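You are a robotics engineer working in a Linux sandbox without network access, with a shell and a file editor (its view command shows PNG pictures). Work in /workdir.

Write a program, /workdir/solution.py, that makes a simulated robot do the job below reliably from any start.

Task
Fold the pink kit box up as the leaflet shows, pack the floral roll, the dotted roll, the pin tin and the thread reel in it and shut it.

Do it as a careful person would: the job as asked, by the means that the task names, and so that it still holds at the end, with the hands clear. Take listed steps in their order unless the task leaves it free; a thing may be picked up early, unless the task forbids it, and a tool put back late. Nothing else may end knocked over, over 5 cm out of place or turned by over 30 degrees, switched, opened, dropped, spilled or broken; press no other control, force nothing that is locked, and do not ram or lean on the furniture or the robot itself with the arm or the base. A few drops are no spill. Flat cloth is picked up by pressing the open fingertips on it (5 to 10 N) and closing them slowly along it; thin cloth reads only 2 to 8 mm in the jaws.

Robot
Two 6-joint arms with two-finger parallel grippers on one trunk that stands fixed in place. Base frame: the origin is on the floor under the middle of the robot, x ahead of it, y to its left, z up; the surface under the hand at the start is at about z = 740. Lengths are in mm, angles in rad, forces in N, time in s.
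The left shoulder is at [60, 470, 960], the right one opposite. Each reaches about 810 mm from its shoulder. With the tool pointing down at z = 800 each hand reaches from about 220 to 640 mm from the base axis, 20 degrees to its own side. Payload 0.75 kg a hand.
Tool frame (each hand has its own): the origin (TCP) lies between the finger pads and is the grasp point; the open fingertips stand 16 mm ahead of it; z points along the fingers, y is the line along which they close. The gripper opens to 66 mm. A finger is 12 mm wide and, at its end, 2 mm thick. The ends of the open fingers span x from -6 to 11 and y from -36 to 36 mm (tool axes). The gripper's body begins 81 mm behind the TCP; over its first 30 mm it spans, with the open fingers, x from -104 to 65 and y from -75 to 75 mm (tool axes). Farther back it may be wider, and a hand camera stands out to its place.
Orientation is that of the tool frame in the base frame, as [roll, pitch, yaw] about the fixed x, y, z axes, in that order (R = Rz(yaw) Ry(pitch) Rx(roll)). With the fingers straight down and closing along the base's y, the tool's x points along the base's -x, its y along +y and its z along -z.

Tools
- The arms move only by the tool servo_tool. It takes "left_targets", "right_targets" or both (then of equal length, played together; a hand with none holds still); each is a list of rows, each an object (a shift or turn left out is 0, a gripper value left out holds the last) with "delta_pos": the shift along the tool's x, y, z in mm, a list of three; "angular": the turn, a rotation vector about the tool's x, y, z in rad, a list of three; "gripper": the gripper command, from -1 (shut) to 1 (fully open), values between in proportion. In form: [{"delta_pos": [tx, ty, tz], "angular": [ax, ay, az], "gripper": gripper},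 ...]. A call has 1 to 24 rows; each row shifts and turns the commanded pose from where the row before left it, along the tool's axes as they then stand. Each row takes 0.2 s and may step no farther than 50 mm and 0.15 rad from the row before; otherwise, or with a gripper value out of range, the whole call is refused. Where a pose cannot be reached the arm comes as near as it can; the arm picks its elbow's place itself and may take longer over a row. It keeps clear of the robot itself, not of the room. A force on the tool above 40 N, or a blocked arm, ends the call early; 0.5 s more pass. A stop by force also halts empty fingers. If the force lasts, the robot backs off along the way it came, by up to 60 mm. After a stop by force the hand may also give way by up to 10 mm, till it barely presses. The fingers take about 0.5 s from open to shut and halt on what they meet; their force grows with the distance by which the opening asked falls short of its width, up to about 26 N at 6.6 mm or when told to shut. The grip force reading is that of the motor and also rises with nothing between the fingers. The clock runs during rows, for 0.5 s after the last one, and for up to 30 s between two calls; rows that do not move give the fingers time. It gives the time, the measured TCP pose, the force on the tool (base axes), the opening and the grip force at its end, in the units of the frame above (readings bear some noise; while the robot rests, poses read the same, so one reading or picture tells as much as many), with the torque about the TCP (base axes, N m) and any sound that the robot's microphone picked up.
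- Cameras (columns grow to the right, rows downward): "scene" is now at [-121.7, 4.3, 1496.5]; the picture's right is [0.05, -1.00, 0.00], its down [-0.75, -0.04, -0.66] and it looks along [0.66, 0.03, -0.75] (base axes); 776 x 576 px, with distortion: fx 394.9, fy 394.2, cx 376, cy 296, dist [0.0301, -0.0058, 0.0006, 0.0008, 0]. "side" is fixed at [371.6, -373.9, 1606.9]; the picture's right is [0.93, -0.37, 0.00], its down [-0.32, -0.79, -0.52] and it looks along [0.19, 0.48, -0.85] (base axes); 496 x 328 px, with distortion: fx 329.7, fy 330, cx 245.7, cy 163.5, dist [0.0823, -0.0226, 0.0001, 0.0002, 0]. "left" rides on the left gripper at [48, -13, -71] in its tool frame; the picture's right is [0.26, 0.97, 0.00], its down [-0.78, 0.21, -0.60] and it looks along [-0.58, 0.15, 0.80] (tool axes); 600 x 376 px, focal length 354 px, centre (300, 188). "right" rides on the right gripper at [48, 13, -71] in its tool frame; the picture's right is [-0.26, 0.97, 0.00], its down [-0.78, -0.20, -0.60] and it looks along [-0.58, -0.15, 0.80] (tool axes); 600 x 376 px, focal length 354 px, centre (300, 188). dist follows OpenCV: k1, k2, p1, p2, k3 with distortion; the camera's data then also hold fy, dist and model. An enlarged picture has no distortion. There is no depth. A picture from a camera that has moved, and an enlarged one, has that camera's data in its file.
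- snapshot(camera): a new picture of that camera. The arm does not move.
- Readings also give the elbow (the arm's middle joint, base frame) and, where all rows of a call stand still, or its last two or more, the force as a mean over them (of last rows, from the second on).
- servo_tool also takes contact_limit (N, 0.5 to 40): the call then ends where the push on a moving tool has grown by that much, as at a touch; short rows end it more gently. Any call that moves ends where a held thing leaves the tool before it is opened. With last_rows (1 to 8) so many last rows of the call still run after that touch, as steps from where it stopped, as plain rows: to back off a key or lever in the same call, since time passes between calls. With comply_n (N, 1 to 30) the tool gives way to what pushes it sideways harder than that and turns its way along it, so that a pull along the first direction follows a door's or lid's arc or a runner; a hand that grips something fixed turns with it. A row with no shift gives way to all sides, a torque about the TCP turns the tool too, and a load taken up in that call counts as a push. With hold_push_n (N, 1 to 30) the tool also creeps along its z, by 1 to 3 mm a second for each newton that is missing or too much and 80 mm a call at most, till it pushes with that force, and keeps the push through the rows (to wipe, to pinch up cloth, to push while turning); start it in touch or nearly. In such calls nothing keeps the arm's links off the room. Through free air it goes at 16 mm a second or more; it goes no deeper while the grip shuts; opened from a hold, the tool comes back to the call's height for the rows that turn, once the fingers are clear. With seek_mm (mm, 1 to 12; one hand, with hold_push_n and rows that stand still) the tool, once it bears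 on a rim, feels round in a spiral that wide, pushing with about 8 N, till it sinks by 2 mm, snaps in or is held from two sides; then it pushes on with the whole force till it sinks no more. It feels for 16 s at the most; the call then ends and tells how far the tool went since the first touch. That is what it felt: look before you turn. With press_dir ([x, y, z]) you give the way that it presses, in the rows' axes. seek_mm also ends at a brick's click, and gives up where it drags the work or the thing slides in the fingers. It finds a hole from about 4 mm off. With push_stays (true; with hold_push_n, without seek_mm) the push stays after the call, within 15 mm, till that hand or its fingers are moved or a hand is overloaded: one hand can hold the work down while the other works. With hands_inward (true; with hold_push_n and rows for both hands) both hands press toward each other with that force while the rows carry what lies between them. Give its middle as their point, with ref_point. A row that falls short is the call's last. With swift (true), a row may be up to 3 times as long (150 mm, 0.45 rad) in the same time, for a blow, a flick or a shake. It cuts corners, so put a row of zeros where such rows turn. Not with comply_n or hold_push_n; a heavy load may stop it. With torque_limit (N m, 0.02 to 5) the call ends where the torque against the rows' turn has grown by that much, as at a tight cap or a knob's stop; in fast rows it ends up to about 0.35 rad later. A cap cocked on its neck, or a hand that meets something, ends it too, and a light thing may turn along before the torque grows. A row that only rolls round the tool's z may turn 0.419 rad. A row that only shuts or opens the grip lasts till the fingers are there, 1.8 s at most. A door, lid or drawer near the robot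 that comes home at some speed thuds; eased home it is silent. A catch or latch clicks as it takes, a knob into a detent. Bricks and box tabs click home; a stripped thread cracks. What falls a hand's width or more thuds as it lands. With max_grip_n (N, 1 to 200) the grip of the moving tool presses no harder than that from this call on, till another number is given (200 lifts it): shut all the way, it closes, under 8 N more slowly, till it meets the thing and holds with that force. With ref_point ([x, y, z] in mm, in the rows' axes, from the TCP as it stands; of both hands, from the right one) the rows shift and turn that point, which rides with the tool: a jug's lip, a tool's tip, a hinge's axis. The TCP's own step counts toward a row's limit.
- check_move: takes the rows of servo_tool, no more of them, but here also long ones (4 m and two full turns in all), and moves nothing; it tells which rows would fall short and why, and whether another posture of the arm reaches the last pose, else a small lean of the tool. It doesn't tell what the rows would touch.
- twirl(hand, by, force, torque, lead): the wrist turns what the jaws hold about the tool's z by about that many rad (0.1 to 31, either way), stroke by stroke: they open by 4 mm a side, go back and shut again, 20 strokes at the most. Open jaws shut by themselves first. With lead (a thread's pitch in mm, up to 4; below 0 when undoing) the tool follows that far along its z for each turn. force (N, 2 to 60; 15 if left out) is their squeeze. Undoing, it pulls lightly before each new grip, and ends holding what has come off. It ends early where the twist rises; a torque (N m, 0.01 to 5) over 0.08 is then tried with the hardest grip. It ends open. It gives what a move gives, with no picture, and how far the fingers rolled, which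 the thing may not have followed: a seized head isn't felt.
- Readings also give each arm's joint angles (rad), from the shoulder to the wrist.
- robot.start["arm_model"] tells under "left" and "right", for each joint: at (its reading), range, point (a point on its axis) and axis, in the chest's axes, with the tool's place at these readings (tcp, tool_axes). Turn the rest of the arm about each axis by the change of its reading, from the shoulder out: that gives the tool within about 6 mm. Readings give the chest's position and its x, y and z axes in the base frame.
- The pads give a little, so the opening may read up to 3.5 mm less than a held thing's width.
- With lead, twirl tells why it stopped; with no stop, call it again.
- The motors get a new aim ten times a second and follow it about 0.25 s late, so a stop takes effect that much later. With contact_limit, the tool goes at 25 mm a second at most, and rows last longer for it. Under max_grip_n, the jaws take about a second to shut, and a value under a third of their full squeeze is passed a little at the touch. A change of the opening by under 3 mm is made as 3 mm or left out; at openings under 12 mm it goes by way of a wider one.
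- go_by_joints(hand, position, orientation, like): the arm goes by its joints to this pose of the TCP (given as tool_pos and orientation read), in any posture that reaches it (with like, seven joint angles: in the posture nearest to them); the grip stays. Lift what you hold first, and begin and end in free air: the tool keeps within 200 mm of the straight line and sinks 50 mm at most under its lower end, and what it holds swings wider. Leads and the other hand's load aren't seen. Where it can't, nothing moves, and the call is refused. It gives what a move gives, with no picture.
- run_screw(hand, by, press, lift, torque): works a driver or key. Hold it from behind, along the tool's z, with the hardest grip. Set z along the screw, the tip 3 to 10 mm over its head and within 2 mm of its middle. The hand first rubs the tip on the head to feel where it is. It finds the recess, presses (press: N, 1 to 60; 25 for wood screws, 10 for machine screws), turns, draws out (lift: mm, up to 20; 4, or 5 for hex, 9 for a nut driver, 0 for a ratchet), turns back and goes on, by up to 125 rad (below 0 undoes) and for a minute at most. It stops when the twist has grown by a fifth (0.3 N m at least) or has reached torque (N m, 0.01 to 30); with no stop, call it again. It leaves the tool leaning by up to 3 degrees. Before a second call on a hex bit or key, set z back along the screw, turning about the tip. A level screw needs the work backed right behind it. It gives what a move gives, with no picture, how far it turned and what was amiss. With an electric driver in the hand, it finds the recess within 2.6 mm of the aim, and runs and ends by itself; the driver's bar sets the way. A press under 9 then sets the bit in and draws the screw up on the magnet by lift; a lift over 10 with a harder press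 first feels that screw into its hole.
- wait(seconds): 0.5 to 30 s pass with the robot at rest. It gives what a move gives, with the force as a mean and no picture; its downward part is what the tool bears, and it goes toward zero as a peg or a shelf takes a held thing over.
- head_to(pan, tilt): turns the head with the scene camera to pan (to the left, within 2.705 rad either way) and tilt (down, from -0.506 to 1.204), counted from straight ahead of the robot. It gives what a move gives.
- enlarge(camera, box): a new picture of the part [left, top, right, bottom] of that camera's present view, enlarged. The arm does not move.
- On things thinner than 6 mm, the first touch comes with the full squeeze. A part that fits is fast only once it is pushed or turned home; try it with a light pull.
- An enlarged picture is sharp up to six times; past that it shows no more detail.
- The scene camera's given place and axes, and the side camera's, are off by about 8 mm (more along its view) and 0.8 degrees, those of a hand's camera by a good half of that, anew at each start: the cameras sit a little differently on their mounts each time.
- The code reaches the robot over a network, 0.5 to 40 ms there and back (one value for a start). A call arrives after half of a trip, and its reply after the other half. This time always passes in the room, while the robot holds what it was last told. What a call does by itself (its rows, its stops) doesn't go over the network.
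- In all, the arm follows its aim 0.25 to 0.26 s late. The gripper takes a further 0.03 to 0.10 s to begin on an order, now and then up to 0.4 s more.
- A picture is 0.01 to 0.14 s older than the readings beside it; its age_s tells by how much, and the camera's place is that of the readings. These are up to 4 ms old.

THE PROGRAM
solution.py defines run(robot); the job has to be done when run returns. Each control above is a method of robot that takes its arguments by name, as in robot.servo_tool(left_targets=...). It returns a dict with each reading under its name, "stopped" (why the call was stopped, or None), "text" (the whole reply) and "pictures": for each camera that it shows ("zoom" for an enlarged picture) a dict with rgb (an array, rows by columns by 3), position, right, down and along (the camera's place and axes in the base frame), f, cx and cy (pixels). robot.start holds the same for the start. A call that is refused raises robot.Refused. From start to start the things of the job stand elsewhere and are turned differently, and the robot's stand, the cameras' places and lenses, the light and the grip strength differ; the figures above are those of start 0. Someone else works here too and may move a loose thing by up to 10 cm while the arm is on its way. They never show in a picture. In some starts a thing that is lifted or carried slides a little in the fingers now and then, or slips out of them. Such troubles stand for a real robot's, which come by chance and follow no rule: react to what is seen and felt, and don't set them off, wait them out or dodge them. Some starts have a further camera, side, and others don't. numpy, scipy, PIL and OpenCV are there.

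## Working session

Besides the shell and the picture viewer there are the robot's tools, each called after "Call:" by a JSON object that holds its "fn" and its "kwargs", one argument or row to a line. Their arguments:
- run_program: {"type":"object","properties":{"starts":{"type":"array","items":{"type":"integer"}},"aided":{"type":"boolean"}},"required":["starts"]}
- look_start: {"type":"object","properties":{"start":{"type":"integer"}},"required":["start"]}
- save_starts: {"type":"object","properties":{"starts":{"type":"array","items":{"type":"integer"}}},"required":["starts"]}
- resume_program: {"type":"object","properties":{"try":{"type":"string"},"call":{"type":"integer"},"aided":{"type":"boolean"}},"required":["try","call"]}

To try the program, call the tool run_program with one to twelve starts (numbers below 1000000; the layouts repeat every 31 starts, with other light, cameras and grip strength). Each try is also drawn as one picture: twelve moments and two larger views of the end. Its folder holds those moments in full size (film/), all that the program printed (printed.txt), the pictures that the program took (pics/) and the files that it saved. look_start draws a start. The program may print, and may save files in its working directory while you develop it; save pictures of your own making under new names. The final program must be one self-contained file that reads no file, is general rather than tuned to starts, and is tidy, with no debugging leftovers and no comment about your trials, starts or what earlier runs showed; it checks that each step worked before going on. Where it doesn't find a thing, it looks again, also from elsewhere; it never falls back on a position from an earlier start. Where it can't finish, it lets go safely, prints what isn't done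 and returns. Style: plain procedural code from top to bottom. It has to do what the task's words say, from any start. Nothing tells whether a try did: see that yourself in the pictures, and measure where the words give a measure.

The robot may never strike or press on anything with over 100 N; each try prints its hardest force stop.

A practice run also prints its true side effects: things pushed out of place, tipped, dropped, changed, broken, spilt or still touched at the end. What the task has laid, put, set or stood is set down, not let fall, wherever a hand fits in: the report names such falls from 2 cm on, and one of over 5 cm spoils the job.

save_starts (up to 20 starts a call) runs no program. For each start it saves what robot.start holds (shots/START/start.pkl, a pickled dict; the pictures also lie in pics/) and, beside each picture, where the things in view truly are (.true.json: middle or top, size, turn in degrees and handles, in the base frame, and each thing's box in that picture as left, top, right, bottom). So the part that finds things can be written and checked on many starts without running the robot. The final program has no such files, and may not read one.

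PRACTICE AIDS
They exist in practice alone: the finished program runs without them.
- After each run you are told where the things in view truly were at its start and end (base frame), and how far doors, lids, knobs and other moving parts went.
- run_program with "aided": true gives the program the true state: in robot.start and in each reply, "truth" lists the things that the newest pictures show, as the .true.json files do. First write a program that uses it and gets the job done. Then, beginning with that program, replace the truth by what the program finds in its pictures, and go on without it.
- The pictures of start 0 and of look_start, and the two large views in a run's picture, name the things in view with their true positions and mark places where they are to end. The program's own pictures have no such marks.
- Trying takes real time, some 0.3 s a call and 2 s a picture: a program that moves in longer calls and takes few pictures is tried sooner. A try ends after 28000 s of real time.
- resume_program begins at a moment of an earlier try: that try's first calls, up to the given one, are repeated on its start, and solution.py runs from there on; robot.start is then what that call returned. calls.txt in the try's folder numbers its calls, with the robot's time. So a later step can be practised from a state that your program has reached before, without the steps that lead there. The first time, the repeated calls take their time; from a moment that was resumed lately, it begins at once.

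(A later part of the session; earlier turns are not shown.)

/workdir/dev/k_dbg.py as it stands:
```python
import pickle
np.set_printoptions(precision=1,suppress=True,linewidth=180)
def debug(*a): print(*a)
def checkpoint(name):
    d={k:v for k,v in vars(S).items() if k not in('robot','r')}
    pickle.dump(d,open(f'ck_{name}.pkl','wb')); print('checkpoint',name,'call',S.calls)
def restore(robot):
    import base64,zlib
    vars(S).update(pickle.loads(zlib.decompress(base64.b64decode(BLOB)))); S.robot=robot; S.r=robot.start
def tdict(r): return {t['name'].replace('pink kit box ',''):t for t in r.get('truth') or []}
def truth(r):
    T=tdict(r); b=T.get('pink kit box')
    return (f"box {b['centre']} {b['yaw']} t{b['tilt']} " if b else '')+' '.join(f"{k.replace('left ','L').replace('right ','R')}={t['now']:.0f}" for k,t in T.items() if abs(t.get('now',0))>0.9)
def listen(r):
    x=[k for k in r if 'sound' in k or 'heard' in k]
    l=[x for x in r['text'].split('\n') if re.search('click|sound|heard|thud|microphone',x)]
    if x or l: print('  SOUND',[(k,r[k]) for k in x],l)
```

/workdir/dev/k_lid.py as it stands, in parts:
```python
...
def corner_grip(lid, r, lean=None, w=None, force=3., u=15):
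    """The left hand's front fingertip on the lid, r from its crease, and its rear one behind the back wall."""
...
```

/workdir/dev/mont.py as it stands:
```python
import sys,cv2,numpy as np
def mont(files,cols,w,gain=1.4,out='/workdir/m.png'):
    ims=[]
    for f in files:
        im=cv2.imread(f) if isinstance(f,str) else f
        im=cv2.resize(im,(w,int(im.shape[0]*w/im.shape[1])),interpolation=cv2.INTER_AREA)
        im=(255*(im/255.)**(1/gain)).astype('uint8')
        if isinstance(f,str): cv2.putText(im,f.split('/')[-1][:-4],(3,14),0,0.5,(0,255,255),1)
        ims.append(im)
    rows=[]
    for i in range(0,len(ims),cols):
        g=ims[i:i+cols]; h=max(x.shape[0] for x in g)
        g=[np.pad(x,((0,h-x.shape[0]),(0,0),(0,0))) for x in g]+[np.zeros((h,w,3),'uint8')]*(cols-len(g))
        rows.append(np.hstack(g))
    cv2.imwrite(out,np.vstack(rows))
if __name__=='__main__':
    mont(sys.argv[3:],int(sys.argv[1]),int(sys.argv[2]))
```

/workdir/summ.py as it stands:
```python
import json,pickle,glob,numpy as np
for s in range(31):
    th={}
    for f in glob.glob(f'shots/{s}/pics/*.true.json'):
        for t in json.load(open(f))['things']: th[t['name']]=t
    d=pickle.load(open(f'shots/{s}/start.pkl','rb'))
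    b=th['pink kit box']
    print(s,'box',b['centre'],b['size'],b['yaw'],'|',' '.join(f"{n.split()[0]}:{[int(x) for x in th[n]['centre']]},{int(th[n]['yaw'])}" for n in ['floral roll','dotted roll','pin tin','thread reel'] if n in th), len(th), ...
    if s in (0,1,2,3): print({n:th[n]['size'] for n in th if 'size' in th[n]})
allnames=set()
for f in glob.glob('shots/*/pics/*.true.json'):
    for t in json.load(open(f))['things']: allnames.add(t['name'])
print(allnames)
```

Call:
{"fn": "resume_program", "kwargs": {
  "try": "runs/055_start23",
  "call": 363,
  "aided": true
}}

```text
start 23: the program ran to its end; ended at 809 s after 36 calls; force stops 0; side effects: none; picture: runs/057_start23/film.png
truly, at the start (base frame, mm): pink kit box middle [433.0, 218.0, 741.0], turned -5.0 degrees; floral roll middle [382.0, -68.0, 754.0], turned -16.0 degrees; pink kit box inside top [433.0, 220.0, 743.0], turned -5.0 degrees; dotted roll middle [484.0, -190.0, 754.0], turned 75.0 degrees; pin tin middle [279.0, -169.0, 750.0], turned -100.0 degrees; thread reel middle [299.0, -107.0, 757.0], turned 174.0 degrees; pink kit box left front ear middle [301.0, 127.0, 741.0], turned to -0.0 degrees (shut 90.0, open 0.0); pink kit box inner wall middle [421.0, 68.0, 741.0], turned to 0.0 degrees (shut 90.0, open 0.0); pink kit box left side middle [309.0, 228.0, 741.0], turned to 0.0 degrees (shut 90.0, open 0.0); pink kit box wall top middle [423.0, 94.0, 741.0], turned to -0.0 degrees (shut 90.0, open 0.0); pink kit box front wall middle [425.0, 119.0, 741.0], turned to -0.0 degrees (shut 90.0, open 0.0); pink kit box left back ear middle [317.0, 327.0, 741.0], turned to 0.0 degrees (shut 90.0, open 0.0); pink kit box right front ear middle [548.0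, 107.0, 741.0], turned to -0.0 degrees (shut 90.0, open 0.0); pink kit box back wall middle [440.0, 317.0, 741.0], turned to -0.0 degrees (shut 90.0, open 0.0)
truly, at the end (base frame, mm): pink kit box middle [374.0, 68.0, 741.0], turned 3.0 degrees; pink kit box inside top [374.0, 70.0, 743.0], turned 3.0 degrees; pink kit box back wall middle [370.0, 146.0, 764.0], turned to 87.4 degrees (shut 90.0, open 0.0); pink kit box left back ear middle [294.0, 137.0, 764.0], turned to 89.4 degrees (shut 90.0, open 0.0); pink kit box wall top middle [378.0, -5.0, 786.0], turned to 94.8 degrees (shut 90.0, open 0.0); pink kit box left front ear middle [305.0, -9.0, 764.0], turned to 89.6 degrees (shut 90.0, open 0.0); pink kit box front wall middle [378.0, -9.0, 764.0], turned to 89.4 degrees (shut 90.0, open 0.0); pink kit box inner wall middle [378.0, -2.0, 764.0], turned to 84.3 degrees (shut 90.0, open 0.0); pink kit box lid flap middle [378.0, 3.0, 762.0], turned to 84.4 degrees (shut 90.0, open 0.0); pink kit box lid middle [374.0, 75.0, 783.0], turned to 95.2 degrees (shut 90.0, open 0.0); pink kit box left lid wing middle [281.0, 68.0, 766.0], turned to 102.0 degrees (shut 90.0, open 0.0); pink kit box left side middle [273.0, 62.0, 764.0], turned to 89.8 degrees (shut 90.0, open 0.0); pink kit box right lid wing middle [467.0, 78.0, 766.0], turned to 102.5 degrees (shut 90.0, open 0.0); pink kit box right side middle [475.0, 74.0, 764.0], turned to 91.1 degrees (shut 90.0, open 0.0)
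truly, parts that move: pink kit box left front ear turns from 90 (shut) to 0 (open) degrees: -0 at the start, -0 to 89.6 on the way, 89.6 at the end; pink kit box inner wall turns from 90 (shut) to 0 (open) degrees: 0 at the start, 0 to 84.3 on the way, 84.3 at the end; pink kit box left side turns from 90 (shut) to 0 (open) degrees: 0 at the start, 0 to 89.8 on the way, 89.8 at the end; pink kit box wall top turns from 90 (shut) to 0 (open) degrees: -0 at the start, -0 to 95.1 on the way, 94.8 at the end; pink kit box front wall turns from 90 (shut) to 0 (open) degrees: -0 at the start, -0 to 89.4 on the way, 89.4 at the end; pink kit box left back ear turns from 90 (shut) to 0 (open) degrees: 0 at the start, 0 to 94.4 on the way, 89.4 at the end; pink kit box right front ear turns from 90 (shut) to 0 (open) degrees: -0 at the start, -0 to -0 on the way, -0 at the end; pink kit box back wall turns from 90 (shut) to 0 (open) degrees: -0 at the start, -0 to 90.7 on the way, 87.4 at the end
0.4817269409468388 55.536219068374024
    peek back wall=91 front wall=89 inner wall=84 Llid wing=102 lid=69 lid flap=55 Rlid wing=103 Rside=91 wall top=95 [377.0, 65.0, 742.0]
    peek back wall=91 front wall=89 inner wall=84 Llid wing=102 lid=69 lid flap=55 Rlid wing=103 Rside=91 wall top=95 [377.0, 65.0, 742.0]
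[ -5.4 -81.8  85.5]
    peek back wall=88 front wall=89 inner wall=84 Llid wing=102 lid=74 lid flap=75 Rlid wing=103 Rside=91 wall top=95 [377.0, 68.0, 742.0]
[ -5.3 -72.3  71.4]
    peek back wall=86 front wall=89 inner wall=84 Llid wing=102 lid=80 lid flap=93 Rlid wing=103 Rside=91 wall top=95 [378.0, 68.0, 742.0]
[ -4.5 -63.9  60.1]
    peek back wall=86 front wall=89 inner wall=84 Llid wing=102 lid=80 lid flap=102 Rlid wing=103 Rside=91 wall top=95 [378.0, 69.0, 742.0]
[ -3.9 -59.8  58.1]
checkpoint entered call 374
    peek back wall=87 front wall=89 inner wall=84 Llid wing=102 lid=80 lid flap=99 Rlid wing=103 Rside=91 wall top=95 [378.0, 71.0, 742.0]
[ -4.  -59.3  58. ]
    peek back wall=87 front wall=89 inner wall=84 Llid wing=102 lid=87 lid flap=90 Rlid wing=103 Rside=91 wall top=95 [378.0, 72.0, 741.0]
[ -3.8 -59.8  57.8]
    peek back wall=88 front wall=89 inner wall=84 Llid wing=102 lid=95 lid flap=84 Rlid wing=102 Rside=91 wall top=95 [373.0, 71.0, 741.0]
[-11.3 -53.2  58.2]
    peek back wall=88 front wall=89 inner wall=84 Llid wing=102 lid=95 lid flap=84 Rlid wing=102 Rside=91 wall top=95 [373.0, 71.0, 741.0]
85 10 [-6.1, 4.9, 12.1]
    peek back wall=90 front wall=89 inner wall=84 Llid wing=102 lid=92 lid flap=88 Rlid wing=102 Rside=91 wall top=95 [373.0, 71.0, 741.0]
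90 14 [-8.7, 7.8, 22.2]
    peek back wall=91 front wall=89 inner wall=84 Llid wing=102 lid=92 lid flap=88 Rlid wing=102 Rside=91 wall top=95 [373.0, 71.0, 741.0]
90 20 [-7.5, 7.3, 29.6]
    peek back wall=91 front wall=89 inner wall=84 Llid wing=102 lid=92 lid flap=88 Rlid wing=102 Rside=91 wall top=95 [373.0, 71.0, 741.0]
checkpoint shut call 388
    peek back wall=90 front wall=89 inner wall=84 Llid wing=102 lid=93 lid flap=87 Rlid wing=102 Rside=91 wall top=95 [374.0, 68.0, 741.0]
    peek back wall=87 front wall=89 inner wall=84 Llid wing=102 lid=95 lid flap=84 Rlid wing=102 Rside=91 wall top=95 [374.0, 68.0, 741.0]
box 374 68 2.6 Lside=90 Lback ear=89 Lfront ear=90 front wall=89 back wall=87 wall top=95 inner wall=84 Llid wing=102 Rside=91 lid=95 Rback ear=90 Rlid wing=103 lid flap=84
```

```bash
cd /workdir/dev
cat vis1.py x_old.py
```

```text
HALF=[(0,301.5),(81,301.5),(92,266),(98.7,266),(98.7,258.5),(135,245),(135,169),(120,144.5),(105,131),(98.7,130),(98.7,122.5),(102.3,122.5),(102.3,75),(105.7,75),(105.7,126),(135.7,126),(145.6,106.5),(145.6,74.6),(147.2,74.6),(147.2,-74.6),(145.6,-74.6),(145.6,-112.5),(135.7,-132.5),(105.7,-132.5),(105.7,-75),(103,-75),(103,-123),(99.5,-123),(97,-172.3),(75,-172.3),(73,-175),(40,-175),(38,-172.3),(0,-172.3)]
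OUT=np.array(HALF[1:-1]+[(-u,v) for u,v in HALF[1:-1][::-1]],float)
SLOTS=[np.array([(s*38,-67.5),(s*75,-67.5),(s*75,-72),(s*38,-72)],float)[::-s] for s in (1,-1)]
def sdf():
    S=2; im=np.zeros((800*S,600*S),'uint8')
    f=lambda P:np.round((P+[300,330])*S*16).astype('i4')
    cv2.fillPoly(im,[f(OUT)],1,shift=4)
    for s in SLOTS: cv2.fillPoly(im,[f(s)],0,shift=4)
    return (ndi.distance_transform_edt(1-im)-ndi.distance_transform_edt(im))/S
SDF=sdf()
def sd(P): return ndi.map_coordinates(SDF,[(P[:,1]+330)*2,(P[:,0]+300)*2],order=1,mode='nearest')
def classes(rgb):
    f=cv2.GaussianBlur(rgb.astype('f4'),(0,0),1.0)+1
    rg=np.log(f[...,0]/f[...,1]); bg=np.log(f[...,2]/f[...,1]); br=f[...,1]
    pink=(rg>0.28)&(bg>-0.35)&(f[...,0]>70)
    table=(rg<0.14)&(br>55)
    return pink,table
def camR(c): return np.stack([c['right'],c['down'],c['along']],1)
def orth(R):
    u,_,v=np.linalg.svd(R); return u@v
def rays(c,px): return np.c_[(px[:,0]-c['cx'])/c['f'],(px[:,1]-c['cy'])/c.get('fy',c['f']),np.ones(len(px))]
def coarse(c,p,R):
    # p,R camera pose in box frame (z=0 top face)
    pink,table=classes(c['rgb'])
    n,lab,st,_=cv2.connectedComponentsWithStats(pink.astype('uint8'))
    pink=np.isin(lab,[i for i in range(1,n) if st[i,4]>max(5000,0.3*st[1:,4].max())])
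    edge=pink&~ndi.binary_erosion(pink,border_value=1)&ndi.binary_dilation(table,iterations=4)
    y,x=np.nonzero(edge); px=np.c_[x,y][::2]+0.0
    if len(px)<60: return None
    d=rays(c,px)
    def res(x):
        Rr=Rot.from_rotvec(x[3:]).as_matrix()@R; pp=p+x[:3]
        D=d@Rr.T; P=pp[:2]-D[:,:2]*(pp[2]/D[:,2:]); return sd(P)
    x=np.zeros(6); W=np.diag(1/np.array([12,12,12,.06,.06,.06])**2)
    for sc in [20]*4+[10]*4+[5]*4+[2]*6:
        r=res(x); J=np.stack([(res(x+np.eye(6)[i]*e)-res(x-np.eye(6)[i]*e))/(2*e) for i,e in enumerate([.5]*3+[.002]*3)],1)
        w=1/(1+(r/sc)**2)/sc**2*0.1
        x-=np.linalg.solve(J.T@(J*w[:,None])+W,J.T@(w*r)+W@x)
    return p+x[:3],Rot.from_rotvec(x[3:]).as_matrix()@R,np.mean(abs(res(x))<2)
def samples(step=3):
    P=[];N=[];I=[];k=0
    for poly in [OUT]+SLOTS:
        for a,b in zip(poly,np.roll(poly,-1,0)):
            L=np.linalg.norm(b-a); t=(b-a)/L; k+=1
            if L<6: continue
            for s in np.linspace(2,L-2,max(1,int(L/step))):
                P.append(a+t*s);N.append([-t[1],t[0]]);I.append(k-1)
    P=np.array(P);N=np.array(N)
    N*=np.sign(sd(P+N)-sd(P-N))[:,None]
    return np.c_[P,0*P[:,0]],np.c_[N,0*P[:,0]],np.array(I)
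SP,SN,SI=samples()
def proj(c,p,R,X):
    Y=(X-p)@R; return np.c_[Y[:,0]/Y[:,2]*c['f']+c['cx'],Y[:,1]/Y[:,2]*c.get('fy',c['f'])+c['cy']]
def measure(c,p,R,rng=4):
    f=c['rgb'].astype('f4'); red=cv2.GaussianBlur(f[...,0]-f[...,1],(0,0),0.8); g=cv2.GaussianBlur(f[...,1],(0,0),0.8)
    pink,table=classes(c['rgb']); dark=ndi.binary_opening(~pink&~table&(g<55),iterations=3); dark=ndi.binary_dilation(dark,iterations=4)
    u=proj(c,p,R,SP); T=np.c_[-SN[:,1],SN[:,0],0*SN[:,0]]; t=proj(c,p,R,SP+T)-u; n=np.c_[-t[:,1],t[:,0]]; n/=np.linalg.norm(n,axis=1)[:,None]
    n*=np.sign(np.sum(n*(proj(c,p,R,SP+SN)-u),1))[:,None]
    H,W=g.shape; ok=(u[:,0]>6)&(u[:,0]<W-7)&(u[:,1]>6)&(u[:,1]<H-7)&((SP-p)@R[:,2]>20)
    idx=np.nonzero(ok)[0]; idx=idx[~dark[u[idx,1].astype(int),u[idx,0].astype(int)]]
    s=np.arange(-rng-1,rng+1.1,.5); Q=u[idx,None]+n[idx,None]*s[None,:,None]
    v=ndi.map_coordinates(red,[Q[...,1],Q[...,0]],order=1,mode='nearest'); dv=v[:,:-2]-v[:,2:]
    k=np.clip(np.argmax(dv,1),1,dv.shape[1]-2); a=np.arange(len(k)); m=dv[a,k]
    off=s[k+1]+0.5*np.clip(0.5*(dv[a,k-1]-dv[a,k+1])/(dv[a,k-1]-2*m+dv[a,k+1]-1e-6),-1,1)
    good=(m>4)&(abs(off)<rng-.6)
    idx=idx[good]; return idx,u[idx]+n[idx]*off[good,None],n[idx]
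def fine(c,p,R):
    for it in range(3):
        idx,q,n=measure(c,p,R,5 if it==0 else 3)
        if len(idx)<20: return None
        for k in range(3):
            def res(x): return np.sum((proj(c,p+x[:3],Rot.from_rotvec(x[3:]).as_matrix()@R,SP[idx])-q)*n,1)
            r=res(np.zeros(6)); J=np.stack([(res(np.eye(6)[i]*e)-r)/e for i,e in enumerate([.01]*3+[1e-5]*3)],1)
            w=1/(1+(r/.7)**2); Hs=J.T@(J*w[:,None])+np.diag([1e-2]*3+[300]*3)
            x=-np.linalg.solve(Hs,J.T@(w*r)); p=p+x[:3]; R=Rot.from_rotvec(x[3:]).as_matrix()@R
    return p,R,np.sqrt(np.diag(np.linalg.inv(Hs))),(idx,q,n),r
def draw(c,p,R):
    im=c['rgb'][...,::-1].copy()
    for u in proj(c,p,R,SP[(SP-p)@R[:,2]>20]):
        if abs(u).max()<3000: cv2.circle(im,tuple(np.round(u*16).astype(int)),12,(0,255,0),-1,shift=4)
    return im
TOP=743.
def reading(h,r): return np.array(r[h+'_tool_pos'],float),Rot.from_euler('xyz',r[h+'_orientation']).as_matrix()
def cam_true(h,r,c,off,mount):
    p,R=reading(h,r); q=joints(h,r); p1,R1=fk(h,q+off)
    return p1+R1@(R.T@(c['position']-p)+mount[:3]),R1@rotv(mount[3:])@R.T@orth(camR(c))
def in_box(p,R,box):
    B=rz(box[2]); return B.T@(p-[box[0],box[1],TOP]),B.T@R
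def view_fit(c,p,R):
    o=coarse(c,p,R)
    if o is None or o[2]<0.8: return None
    f=fine(c,o[0],o[1])
    if f is None: return None
    p,R,sg,(idx,q,n),r=f
    def res(x): return np.sum((proj(c,p+x[:3],rotv(x[3:])@R,SP[idx])-q)*n,1)
    r=res(np.zeros(6)); J=np.stack([(res(np.eye(6)[i]*e)-r)/e for i,e in enumerate([.01]*3+[1e-5]*3)],1)
    w=1/(1+(r/.7)**2); C=np.linalg.inv(J.T@(J*w[:,None])+np.eye(6)*1e-6)+np.diag([.3**2]*3+[.001**2]*3)
    return p,R,np.linalg.cholesky(np.linalg.inv(C)).T
def solve_cal():
    def unpack(x): return {'left':(x[0:6],x[6:12]),'right':(x[12:18],x[18:24])},x[24:27]
    sig=np.r_[([.02]*6+[4]*3+[.008]*3)*2,50,50,.2]; x0=np.r_[np.zeros(24),S.box]
    def res(y):
        x=x0+y*sig; a,box=unpack(x); out=[y]
        for h,r,c,(p,R,L) in S.views:
            p1,R1=in_box(*cam_true(h,r,c,*a[h]),box); out.append(L@np.r_[p1-p,logv(R1@R.T)])
        return np.concatenate(out)
    s=least_squares(res,np.zeros(27),loss='soft_l1',f_scale=2); a,S.box=unpack(x0+s.x*sig)
    for h in HANDS: S.offset[h],S.mount[h]=a[h]
    return np.linalg.norm(s.fun[27:].reshape(-1,6),axis=1)
def calibrate(h,n=7):
    rng=np.random.default_rng(3); s=SIGN[h]
    for yaw in np.linspace(-110,70,n)*s:
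        for k in range(2000):
            R=down(yaw+rng.uniform(-15,15),rng.uniform(0,40),rng.uniform(0,360))
            tgt=np.r_[S.box[:2],TOP]+rz(S.box[2])@[rng.uniform(-60,60),rng.uniform(-80,150),0]
            al=R@np.array([-0.45,0.15*s,0.88]); p=tgt-al*rng.uniform(200,280+k/10)-R@np.array([48,-13*s,-71])
            if p[2]>830 and 300<p[0]<540 and p[1]*s>-120 and al[2]<-.6 and strain(h,[(p,R)])<10 and (p-130*R[:,2])[0]>290: break
        else: continue
        travel(h,p,R,still=3); r=S.r; c=call('snapshot',camera=h)['pictures'][h]
        f=view_fit(c,*in_box(*cam_true(h,r,c,S.offset[h],S.mount[h]),S.box))
        if f: S.views.append((h,{k:v for k,v in r.items() if k!='pictures'},{k:v for k,v in c.items() if k!='rgb'},f))
def B(X): return rz(S.box[2]).T@(X-np.r_[S.box[:2],740.])
def zoom(X,half=60):
    c=S.scene; Y=(X-c['position'])@camR(c); u=Y[0]/Y[2]*c['f']+c['cx']; v=Y[1]/Y[2]*c['f']+c['cy']; a=half/Y[2]*c['f']
    return call('enlarge',camera='scene',box=[int(max(0,u-a*1.35)),int(max(0,v-a)),int(u+a*1.35),int(v+a)])
PIV={'left side':(-101.5,0),'right side':(101.5,0),'front wall':(0,-76.5),'back wall':(0,76.5)}
def true_box(r):
    T=tdict(r); b=T['pink kit box']; c=np.array(b['centre'][:2]); A=[(0,0)]; P=[c]
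    for k,v in PIV.items():
        if k in T: A.append(v); P.append(T[k]['pivot'][:2])
    if abs(T.get('back wall',{}).get('now',9))<1 and 'lid' in T: A.append((0,121.4)); P.append(T['lid']['pivot'][:2])
    A=np.array(A,float); P=np.array(P,float)
    s=least_squares(lambda x:np.r_[(A@rz(x[2])[:2,:2].T+x[:2]-P).ravel(),(x[2]-rad(b['yaw']))*57],np.r_[c,rad(b['yaw'])])
    return s.x
def relook(tag='',half=200,at=(0,50,20)):
    r=zoom(W(*at),half); S.box=true_box(r)+S.dbox; print(tag,truth(r))
    S.ang.update({k:t['now'] for k,t in tdict(r).items() if 'now' in t}); return r
```

```bash
cd /workdir/dev; cat a8.py a9.py; cd ..; python3 summ.py | head -40
```

```text
exec(open('k_core.py').read()); exec(open('k_dbg.py').read()); exec(open('vis1.py').read()); exec(open('x_old.py').read())
import glob,sys
np.set_printoptions(precision=2)
NOM={h:(np.array([48,-13*s,-71.]),orth(np.array([[.256*s,-.7758,-.5767],[.9667,.2055*s,.1527*s],[0,-.5966,.8025]]))) for h,s in SIGN.items()}
def pts(w=66):
    xa,xc,t,s1,s2,s3,s4=7.3,-2.35,2.55,.25,.29,.26,.05; out=[]; k=np.linspace(2,20,6)[:,None]
    for s in (1,-1):
        y=s*w/2
        out+= [np.array([xa,y+s*t,16])+k*[s1,s*s2,-1], np.array([xc,y,16])+np.linspace(.15,.85,5)[:,None]*[xa-xc,0,0], np.array([xc,y,16])+k*[-s3,s*s4,-1]]
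    return np.vstack(out)
def field(g):
    g=cv2.GaussianBlur(g.astype('f4'),(0,0),.8); bg=np.percentile(g[:200,150:450],50); fg=np.median(np.r_[g[300:,:60].ravel(),g[300:,540:].ravel()])
    m=g<fg+.5*(bg-fg); m=np.pad(m,((0,1),(1,1)),constant_values=True)
    lab,n=ndi.label(m); m=ndi.binary_fill_holes(lab==lab[-1,5])[:-1,1:-1]
    return ndi.distance_transform_edt(~m)-ndi.distance_transform_edt(m)+np.where(m,.5,-.5)
def grav(h,q):
    p,R,J,e,w=chain(h,q); s=shoulder(h); pv=np.array([s,s,e,w,w,w]); g=np.zeros(6)
    for last,mass,at in ((1,.8,s+(e-s)*.65),(3,.9,(e+w)/2),(5,.75,p+R@[-15,0,-115])): g[:last+1]+=np.sum(J[3:].T*np.cross(at-pv,[0,0,-9.81e-3*mass]),1)[:last+1]
    return g
def test(run,ck):
    d=pickle.load(open(f'../runs/{run}/{ck}','rb')); views=d['views']; tb=d['box']-d['dbox']
    F={h:field(np.max([cv2.imread(f).max(2) for f in sorted(glob.glob(f'../runs/{run}/pics/*_{h}.png'))],0)) for h in HANDS}; P=pts()
    for h in HANDS:
      V=[(joints(h,r),grav(h,joints(h,r)),c,f) for hh,r,c,f in views if hh==h]; c=V[0][2]
      for name,sg,sb,fing,sbox in (('plain',1e-7,1e-7,0,50),('fing',1e-7,1e-7,1,50),('fing+sag',1,1e-7,1,50),('fing+play',1e-7,1,1,50),('both',1,1,1,50),('both truebox',1,1,1,.3)):
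        sig=np.r_[[.03]*6,[4]*3,[.006]*3,sbox,sbox,sbox/250,sg*np.array([1e-5,.003,.005,.01,.01,.02]),sb*np.array([1e-5,1e-5,1e-5,.005,.005,.005])]
        def res(y):
            x=y*sig; box=tb+x[12:15]; out=[y]; pc,Rc=NOM[h][0]+x[6:9],rotv(x[9:12])@NOM[h][1]
            u=proj(c,pc,Rc,P); out.append(fing*ndi.map_coordinates(F[h],[u[:,1],u[:,0]],order=1,mode='nearest')/1.5)
            for q,g,_,(p,R,L) in V:
                p1,R1=fk(h,q+x[:6]+x[15:21]*g+x[21:27]*np.tanh(g/.03)); p1,R1=in_box(p1+R1@pc,R1@Rc,box); out.append(L@np.r_[p1-p,logv(R1@R.T)])
            return np.concatenate(out)
        s=least_squares(res,np.zeros(27),loss='soft_l1',f_scale=2); x=s.x*sig
        print(h[0],name,'cost %.0f'%s.cost,'off',deg(x[:6]),'mount',x[6:9],deg(x[9:12]),'box',x[12:15]*[1,1,57],*(['sag',deg(x[16:21])] if sg==1 else []),*(['play',deg(x[24:])] if sb==1 else []))
if __name__=='__main__': test('019_start23','ck_cal.pkl')
from a8 import *
run='019_start23'; d=pickle.load(open(f'../runs/{run}/ck_cal.pkl','rb')); tb=d['box']-d['dbox']; P=pts()
F={h:field(np.max([cv2.imread(f).max(2) for f in sorted(glob.glob(f'../runs/{run}/pics/*_{h}.png'))],0)) for h in HANDS}
sig=np.r_[([.03]*6+[4]*3+[.006]*3)*2,50,50,.2]; V=[(h,joints(h,r),f) for h,r,c,f in d['views']]; c=d['views'][0][2]
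def res(y):
    x=y*sig; out=[y]
    for h,a in zip(HANDS,(x[:12],x[12:24])):
        pc,Rc=NOM[h][0]+a[6:9],rotv(a[9:])@NOM[h][1]; u=proj(c,pc,Rc,P); out.append(ndi.map_coordinates(F[h],[u[:,1],u[:,0]],order=1,mode='nearest')/1.5)
        for hh,q,(p,R,L) in V:
            if hh==h: p1,R1=fk(h,q+a[:6]); p1,R1=in_box(p1+R1@pc,R1@Rc,tb+x[24:]); out.append(L@np.r_[p1-p,logv(R1@R.T)])
    return np.concatenate(out)
s=least_squares(res,np.zeros(27),loss='soft_l1',f_scale=2); x=s.x*sig; print(s.cost,x[24:])
d['offset']={'left':x[:6],'right':x[12:18]}; d['mount']={'left':x[6:12],'right':x[18:24]}; d['box']=tb+x[24:]; d['dbox']=x[24:]; d['views']=[]
pickle.dump(d,open('ck23.pkl','wb'))
0 box [550.0, 267.0, 741.0] [203.0, 153.0, 3.0] 4.0 | floral:[587, -66, 754],-55 dotted:[597, -192, 754],-45 pin:[416, -183, 750],-107 thread:[486, -79, 757],-180 16 [0.1, -0.0, 960.3] ['scene', 'right', 'left', 'side']
{'pink kit box': [203.0, 153.0, 3.0], 'floral roll': [36.0, 100.0, 28.0], 'pink kit box inside': [176.0, 116.0], 'dotted roll': [36.0, 100.0, 28.0], 'pin tin': [40.0, 58.0, 20.0], 'thread reel': [32.0, 32.0, 34.0]}
1 box [367.0, 251.0, 741.0] [203.0, 153.0, 3.0] -10.0 | floral:[446, -67, 754],-73 dotted:[370, -201, 754],104 pin:[260, -169, 750],-126 thread:[338, -105, 757],168 16 [0.1, 0.3, 960.1] ['scene', 'right', 'left', 'side']
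{'pink kit box': [203.0, 153.0, 3.0], 'floral roll': [36.0, 100.0, 28.0], 'pink kit box inside': [176.0, 116.0], 'dotted roll': [36.0, 100.0, 28.0], 'pin tin': [40.0, 58.0, 20.0], 'thread reel': [32.0, 32.0, 34.0]}
2 box [394.0, 224.0, 741.0] [203.0, 153.0, 3.0] -71.0 | floral:[510, -2, 754],-66 dotted:[464, -139, 754],97 pin:[331, -125, 750],-96 thread:[316, -40, 757],-166 16 [0.1, -0.1, 959.9] ['scene', 'right', 'left', 'side']
{'pink kit box': [203.0, 153.0, 3.0], 'floral roll': [36.0, 100.0, 28.0], 'pink kit box inside': [176.0, 116.0], 'dotted roll': [36.0, 100.0, 28.0], 'pin tin': [40.0, 58.0, 20.0], 'thread reel': [32.0, 32.0, 34.0]}
3 box [360.0, 323.0, 741.0] [203.0, 153.0, 3.0] 35.0 | floral:[445, -17, 754],-75 dotted:[451, -133, 754],59 pin:[262, -133, 750],-83 thread:[307, -38, 757],-148 16 [-0.1, -0.0, 960.1] ['scene', 'right', 'left', 'side']
{'pink kit box': [203.0, 153.0, 3.0], 'floral roll': [36.0, 100.0, 28.0], 'pink kit box inside': [176.0, 116.0], 'dotted roll': [36.0, 100.0, 28.0], 'pin tin': [40.0, 58.0, 20.0], 'thread reel': [32.0, 32.0, 34.0]}
4 box [506.0, 218.0, 741.0] [203.0, 153.0, 3.0] 0.0 | floral:[567, -110, 754],72 dotted:[536, -186, 754],96 pin:[434, -146, 750],-99 thread:[371, -64, 757],-149 16 [0.3, 0.1, 960.1] ['scene', 'right', 'left', 'side']
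5 box [313.0, 300.0, 741.0] [203.0, 153.0, 3.0] -81.0 | floral:[422, 34, 754],33 dotted:[392, -101, 754],8 pin:[288, -53, 750],-113 thread:[277, 33, 757],-157 16 [-0.1, 0.0, 960.0] ['scene', 'right', 'left', 'side']
6 box [337.0, 288.0, 741.0] [203.0, 153.0, 3.0] -66.0 | floral:[377, 52, 754],144 dotted:[492, -29, 754],-15 pin:[269, -93, 750],-95 thread:[270, 18, 757],170 16 [0.2, -0.1, 960.0] ['scene', 'right', 'left', 'side']
7 box [537.0, 308.0, 741.0] [203.0, 153.0, 3.0] -23.0 | floral:[563, 17, 754],86 dotted:[606, -72, 754],-69 pin:[454, -50, 750],-114 thread:[446, 27, 757],-173 13 [0.0, -0.2, 960.0] ['scene', 'right', 'left', 'side']
8 box [320.0, 413.0, 741.0] [203.0, 153.0, 3.0] 18.0 | floral:[435, 94, 754],66 dotted:[485, -51, 754],-147 pin:[325, -7, 750],-87 thread:[321, 75, 757],166 16 [-0.1, -0.2, 960.0] ['scene', 'right', 'left', 'side']
9 box [508.0, 176.0, 741.0] [203.0, 153.0, 3.0] 8.0 | floral:[560, -101, 754],-148 dotted:[489, -249, 754],28 pin:[390, -250, 750],-112 thread:[392, -118, 757],177 14 [-0.1, -0.2, 959.9] ['scene', 'right', 'left', 'side']
10 box [435.0, 302.0, 741.0] [203.0, 153.0, 3.0] -14.0 | floral:[483, 47, 754],-84 dotted:[530, -42, 754],-56 pin:[329, -100, 750],-71 thread:[360, -1, 757],-174 16 [-0.0, 0.1, 959.9] ['scene', 'right', 'left', 'side']
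11 box [376.0, 364.0, 741.0] [203.0, 153.0, 3.0] -57.0 | floral:[481, 45, 754],134 dotted:[496, -62, 754],-81 pin:[331, -64, 750],-93 thread:[384, 36, 757],166 16 [0.0, 0.1, 959.9] ['scene', 'right', 'left', 'side']
12 box [446.0, 244.0, 741.0] [203.0, 153.0, 3.0] 41.0 | floral:[453, -50, 754],-172 dotted:[500, -195, 754],-12 pin:[316, -161, 750],-93 thread:[369, -98, 757],-139 16 [0.0, 0.0, 960.1] ['scene', 'right', 'left', 'side']
13 box [369.0, 365.0, 741.0] [203.0, 153.0, 3.0] 26.0 | floral:[374, 53, 754],-21 dotted:[494, -83, 754],122 pin:[319, -97, 750],-84 thread:[296, 2, 757],-148 16 [0.0, -0.1, 960.0] ['scene', 'right', 'left', 'side']
14 box [453.0, 217.0, 741.0] [203.0, 153.0, 3.0] 26.0 | floral:[466, -114, 754],-122 dotted:[519, -252, 754],-66 pin:[310, -195, 750],-103 thread:[372, -101, 757],172 16 [0.0, 0.1, 959.8] ['scene', 'right', 'left', 'side']
15 box [334.0, 178.0, 741.0] [203.0, 153.0, 3.0] 23.0 | floral:[436, -90, 754],105 dotted:[411, -192, 754],-160 pin:[274, -190, 750],-102 thread:[286, -54, 757],-148 16 [-0.1, -0.1, 960.2] ['scene', 'right', 'left', 'side']
16 box [422.0, 283.0, 741.0] [203.0, 153.0, 3.0] 45.0 | floral:[492, 46, 754],80 dotted:[443, -94, 754],2 pin:[296, -82, 750],-90 thread:[335, -6, 757],179 16 [0.2, 0.1, 960.0] ['scene', 'right', 'left', 'side']
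17 box [339.0, 295.0, 741.0] [203.0, 153.0, 3.0] -19.0 | floral:[448, 28, 754],-97 dotted:[428, -77, 754],6 pin:[329, -104, 750],-64 thread:[261, -6, 757],-179 16 [0.1, -0.1, 960.0] ['scene', 'right', 'left', 'side']
18 box [384.0, 213.0, 741.0] [203.0, 153.0, 3.0] 9.0 | floral:[419, -18, 754],-70 dotted:[469, -130, 754],-56 pin:[337, -97, 750],-97 thread:[272, -6, 757],-178 16 [0.0, 0.1, 960.1] ['scene', 'right', 'left', 'side']
19 box [421.0, 248.0, 741.0] [203.0, 153.0, 3.0] 176.0 | floral:[430, -85, 754],-90 dotted:[406, -200, 754],-73 pin:[293, -168, 750],-84 thread:[273, -78, 757],157 16 [0.1, 0.0, 959.9] ['scene', 'right', 'left', 'side']
20 box [461.0, 159.0, 741.0] [203.0, 153.0, 3.0] 21.0 | floral:[464, -100, 754],104 dotted:[496, -190, 754],113 pin:[337, -172, 750],-108 thread:[351, -105, 757],171 16 [0.1, 0.0, 960.2] ['scene', 'right', 'left', 'side']
21 box [330.0, 330.0, 741.0] [203.0, 153.0, 3.0] -93.0 | floral:[461, 79, 754],151 dotted:[428, -51, 754],-93 pin:[298, 6, 750],-91 thread:[276, 87, 757],-153 16 [0.1, 0.2, 959.9] ['scene', 'right', 'left', 'side']
22 box [385.0, 256.0, 741.0] [203.0, 153.0, 3.0] -42.0 | floral:[491, -41, 754],-83 dotted:[450, -130, 754],-140 pin:[322, -108, 750],-99 thread:[324, -22, 757],172 16 [0.2, 0.1, 959.9] ['scene', 'right', 'left', 'side']
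23 box [433.0, 218.0, 741.0] [203.0, 153.0, 3.0] -5.0 | floral:[382, -68, 754],-16 dotted:[484, -190, 754],75 pin:[279, -169, 750],-100 thread:[299, -107, 757],174 14 [0.2, 0.0, 960.0] ['scene', 'right', 'left', 'side']
24 box [453.0, 213.0, 741.0] [203.0, 153.0, 3.0] 21.0 | floral:[535, -123, 754],173 dotted:[524, -224, 754],-102 pin:[334, -192, 750],-83 thread:[376, -117, 757],-141 16 [0.0, 0.1, 960.1] ['scene', 'right', 'left', 'side']
25 box [401.0, 349.0, 741.0] [203.0, 153.0, 3.0] 39.0 | floral:[451, 29, 754],105 dotted:[453, -93, 754],30 pin:[286, -88, 750],-112 thread:[269, 32, 757],-156 16 [-0.1, 0.0, 960.1] ['scene', 'right', 'left', 'side']
26 box [449.0, 350.0, 741.0] [203.0, 153.0, 3.0] -1.0 | floral:[552, 23, 754],-109 dotted:[558, -90, 754],7 pin:[441, -81, 750],-121 thread:[432, 37, 757],174 16 [0.1, 0.1, 959.8] ['scene', 'right', 'left', 'side']
27 box [315.0, 170.0, 741.0] [203.0, 153.0, 3.0] -102.0 | floral:[422, -86, 754],93 dotted:[441, -198, 754],52 pin:[305, -154, 750],-84 thread:[305, -61, 757],176 16 [0.1, 0.0, 959.9] ['scene', 'right', 'left', 'side']
28 box [407.0, 340.0, 741.0] [203.0, 153.0, 3.0] -93.0 | floral:[470, 33, 754],46 dotted:[471, -60, 754],83 pin:[362, -104, 750],-74 thread:[320, -5, 757],-151 16 [0.1, -0.0, 960.0] ['scene', 'right', 'left', 'side']
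29 box [396.0, 364.0, 741.0] [203.0, 153.0, 3.0] -167.0 | floral:[475, 19, 754],-80 dotted:[462, -72, 754],-52 pin:[312, -47, 750],-102 thread:[291, 24, 757],-159 16 [0.1, 0.0, 959.9] ['scene', 'right', 'left', 'side']
30 box [303.0, 237.0, 741.0] [203.0, 153.0, 3.0] -108.0 | floral:[481, -52, 754],36 dotted:[438, -201, 754],-54 pin:[324, -162, 750],-62 thread:[301, -93, 757],-173 16 [-0.1, 0.0, 960.0] ['scene', 'right', 'left', 'side']
{'pink kit box right side', 'dotted roll', 'pink kit box inside', 'pink kit box right front ear', 'pink kit box inner wall', 'pink kit box right lid wing', 'pink kit box front wall', 'pink kit box right back ear', 'pink kit box back wall', 'pink kit box left side', 'thread reel', 'pink kit box wall top', 'pink kit box lid flap', 'pink kit box', 'pin tin', 'pink kit box left lid wing', 'pink kit box left front ear', 'pink kit box left back ear', 'pink kit box lid', 'floral roll'}
```

```bash
cd /workdir; ls shots | tr '\n' ' '; ls shots/3 shots/3/pics; python3 dev/mont.py 4 440 $(for i in 0 2 4 7 8 12 19 20 21 27 29 30; do ls shots/$i/pics/*scene.png; done); ls runs/057_start23/pics | tail -3
```

```text
0 1 10 11 12 13 14 15 16 17 18 19 2 20 21 22 23 24 25 26 27 28 29 3 30 4 5 6 7 8 9 shots/3:
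pics
start.pkl

shots/3/pics:
000_left.json
000_left.png
000_left.true.json
000_right.json
000_right.png
000_right.true.json
000_scene.json
000_scene.png
000_scene.true.json
000_side.json
000_side.png
000_side.true.json
465_zoom.png
466_zoom.json
466_zoom.png
```

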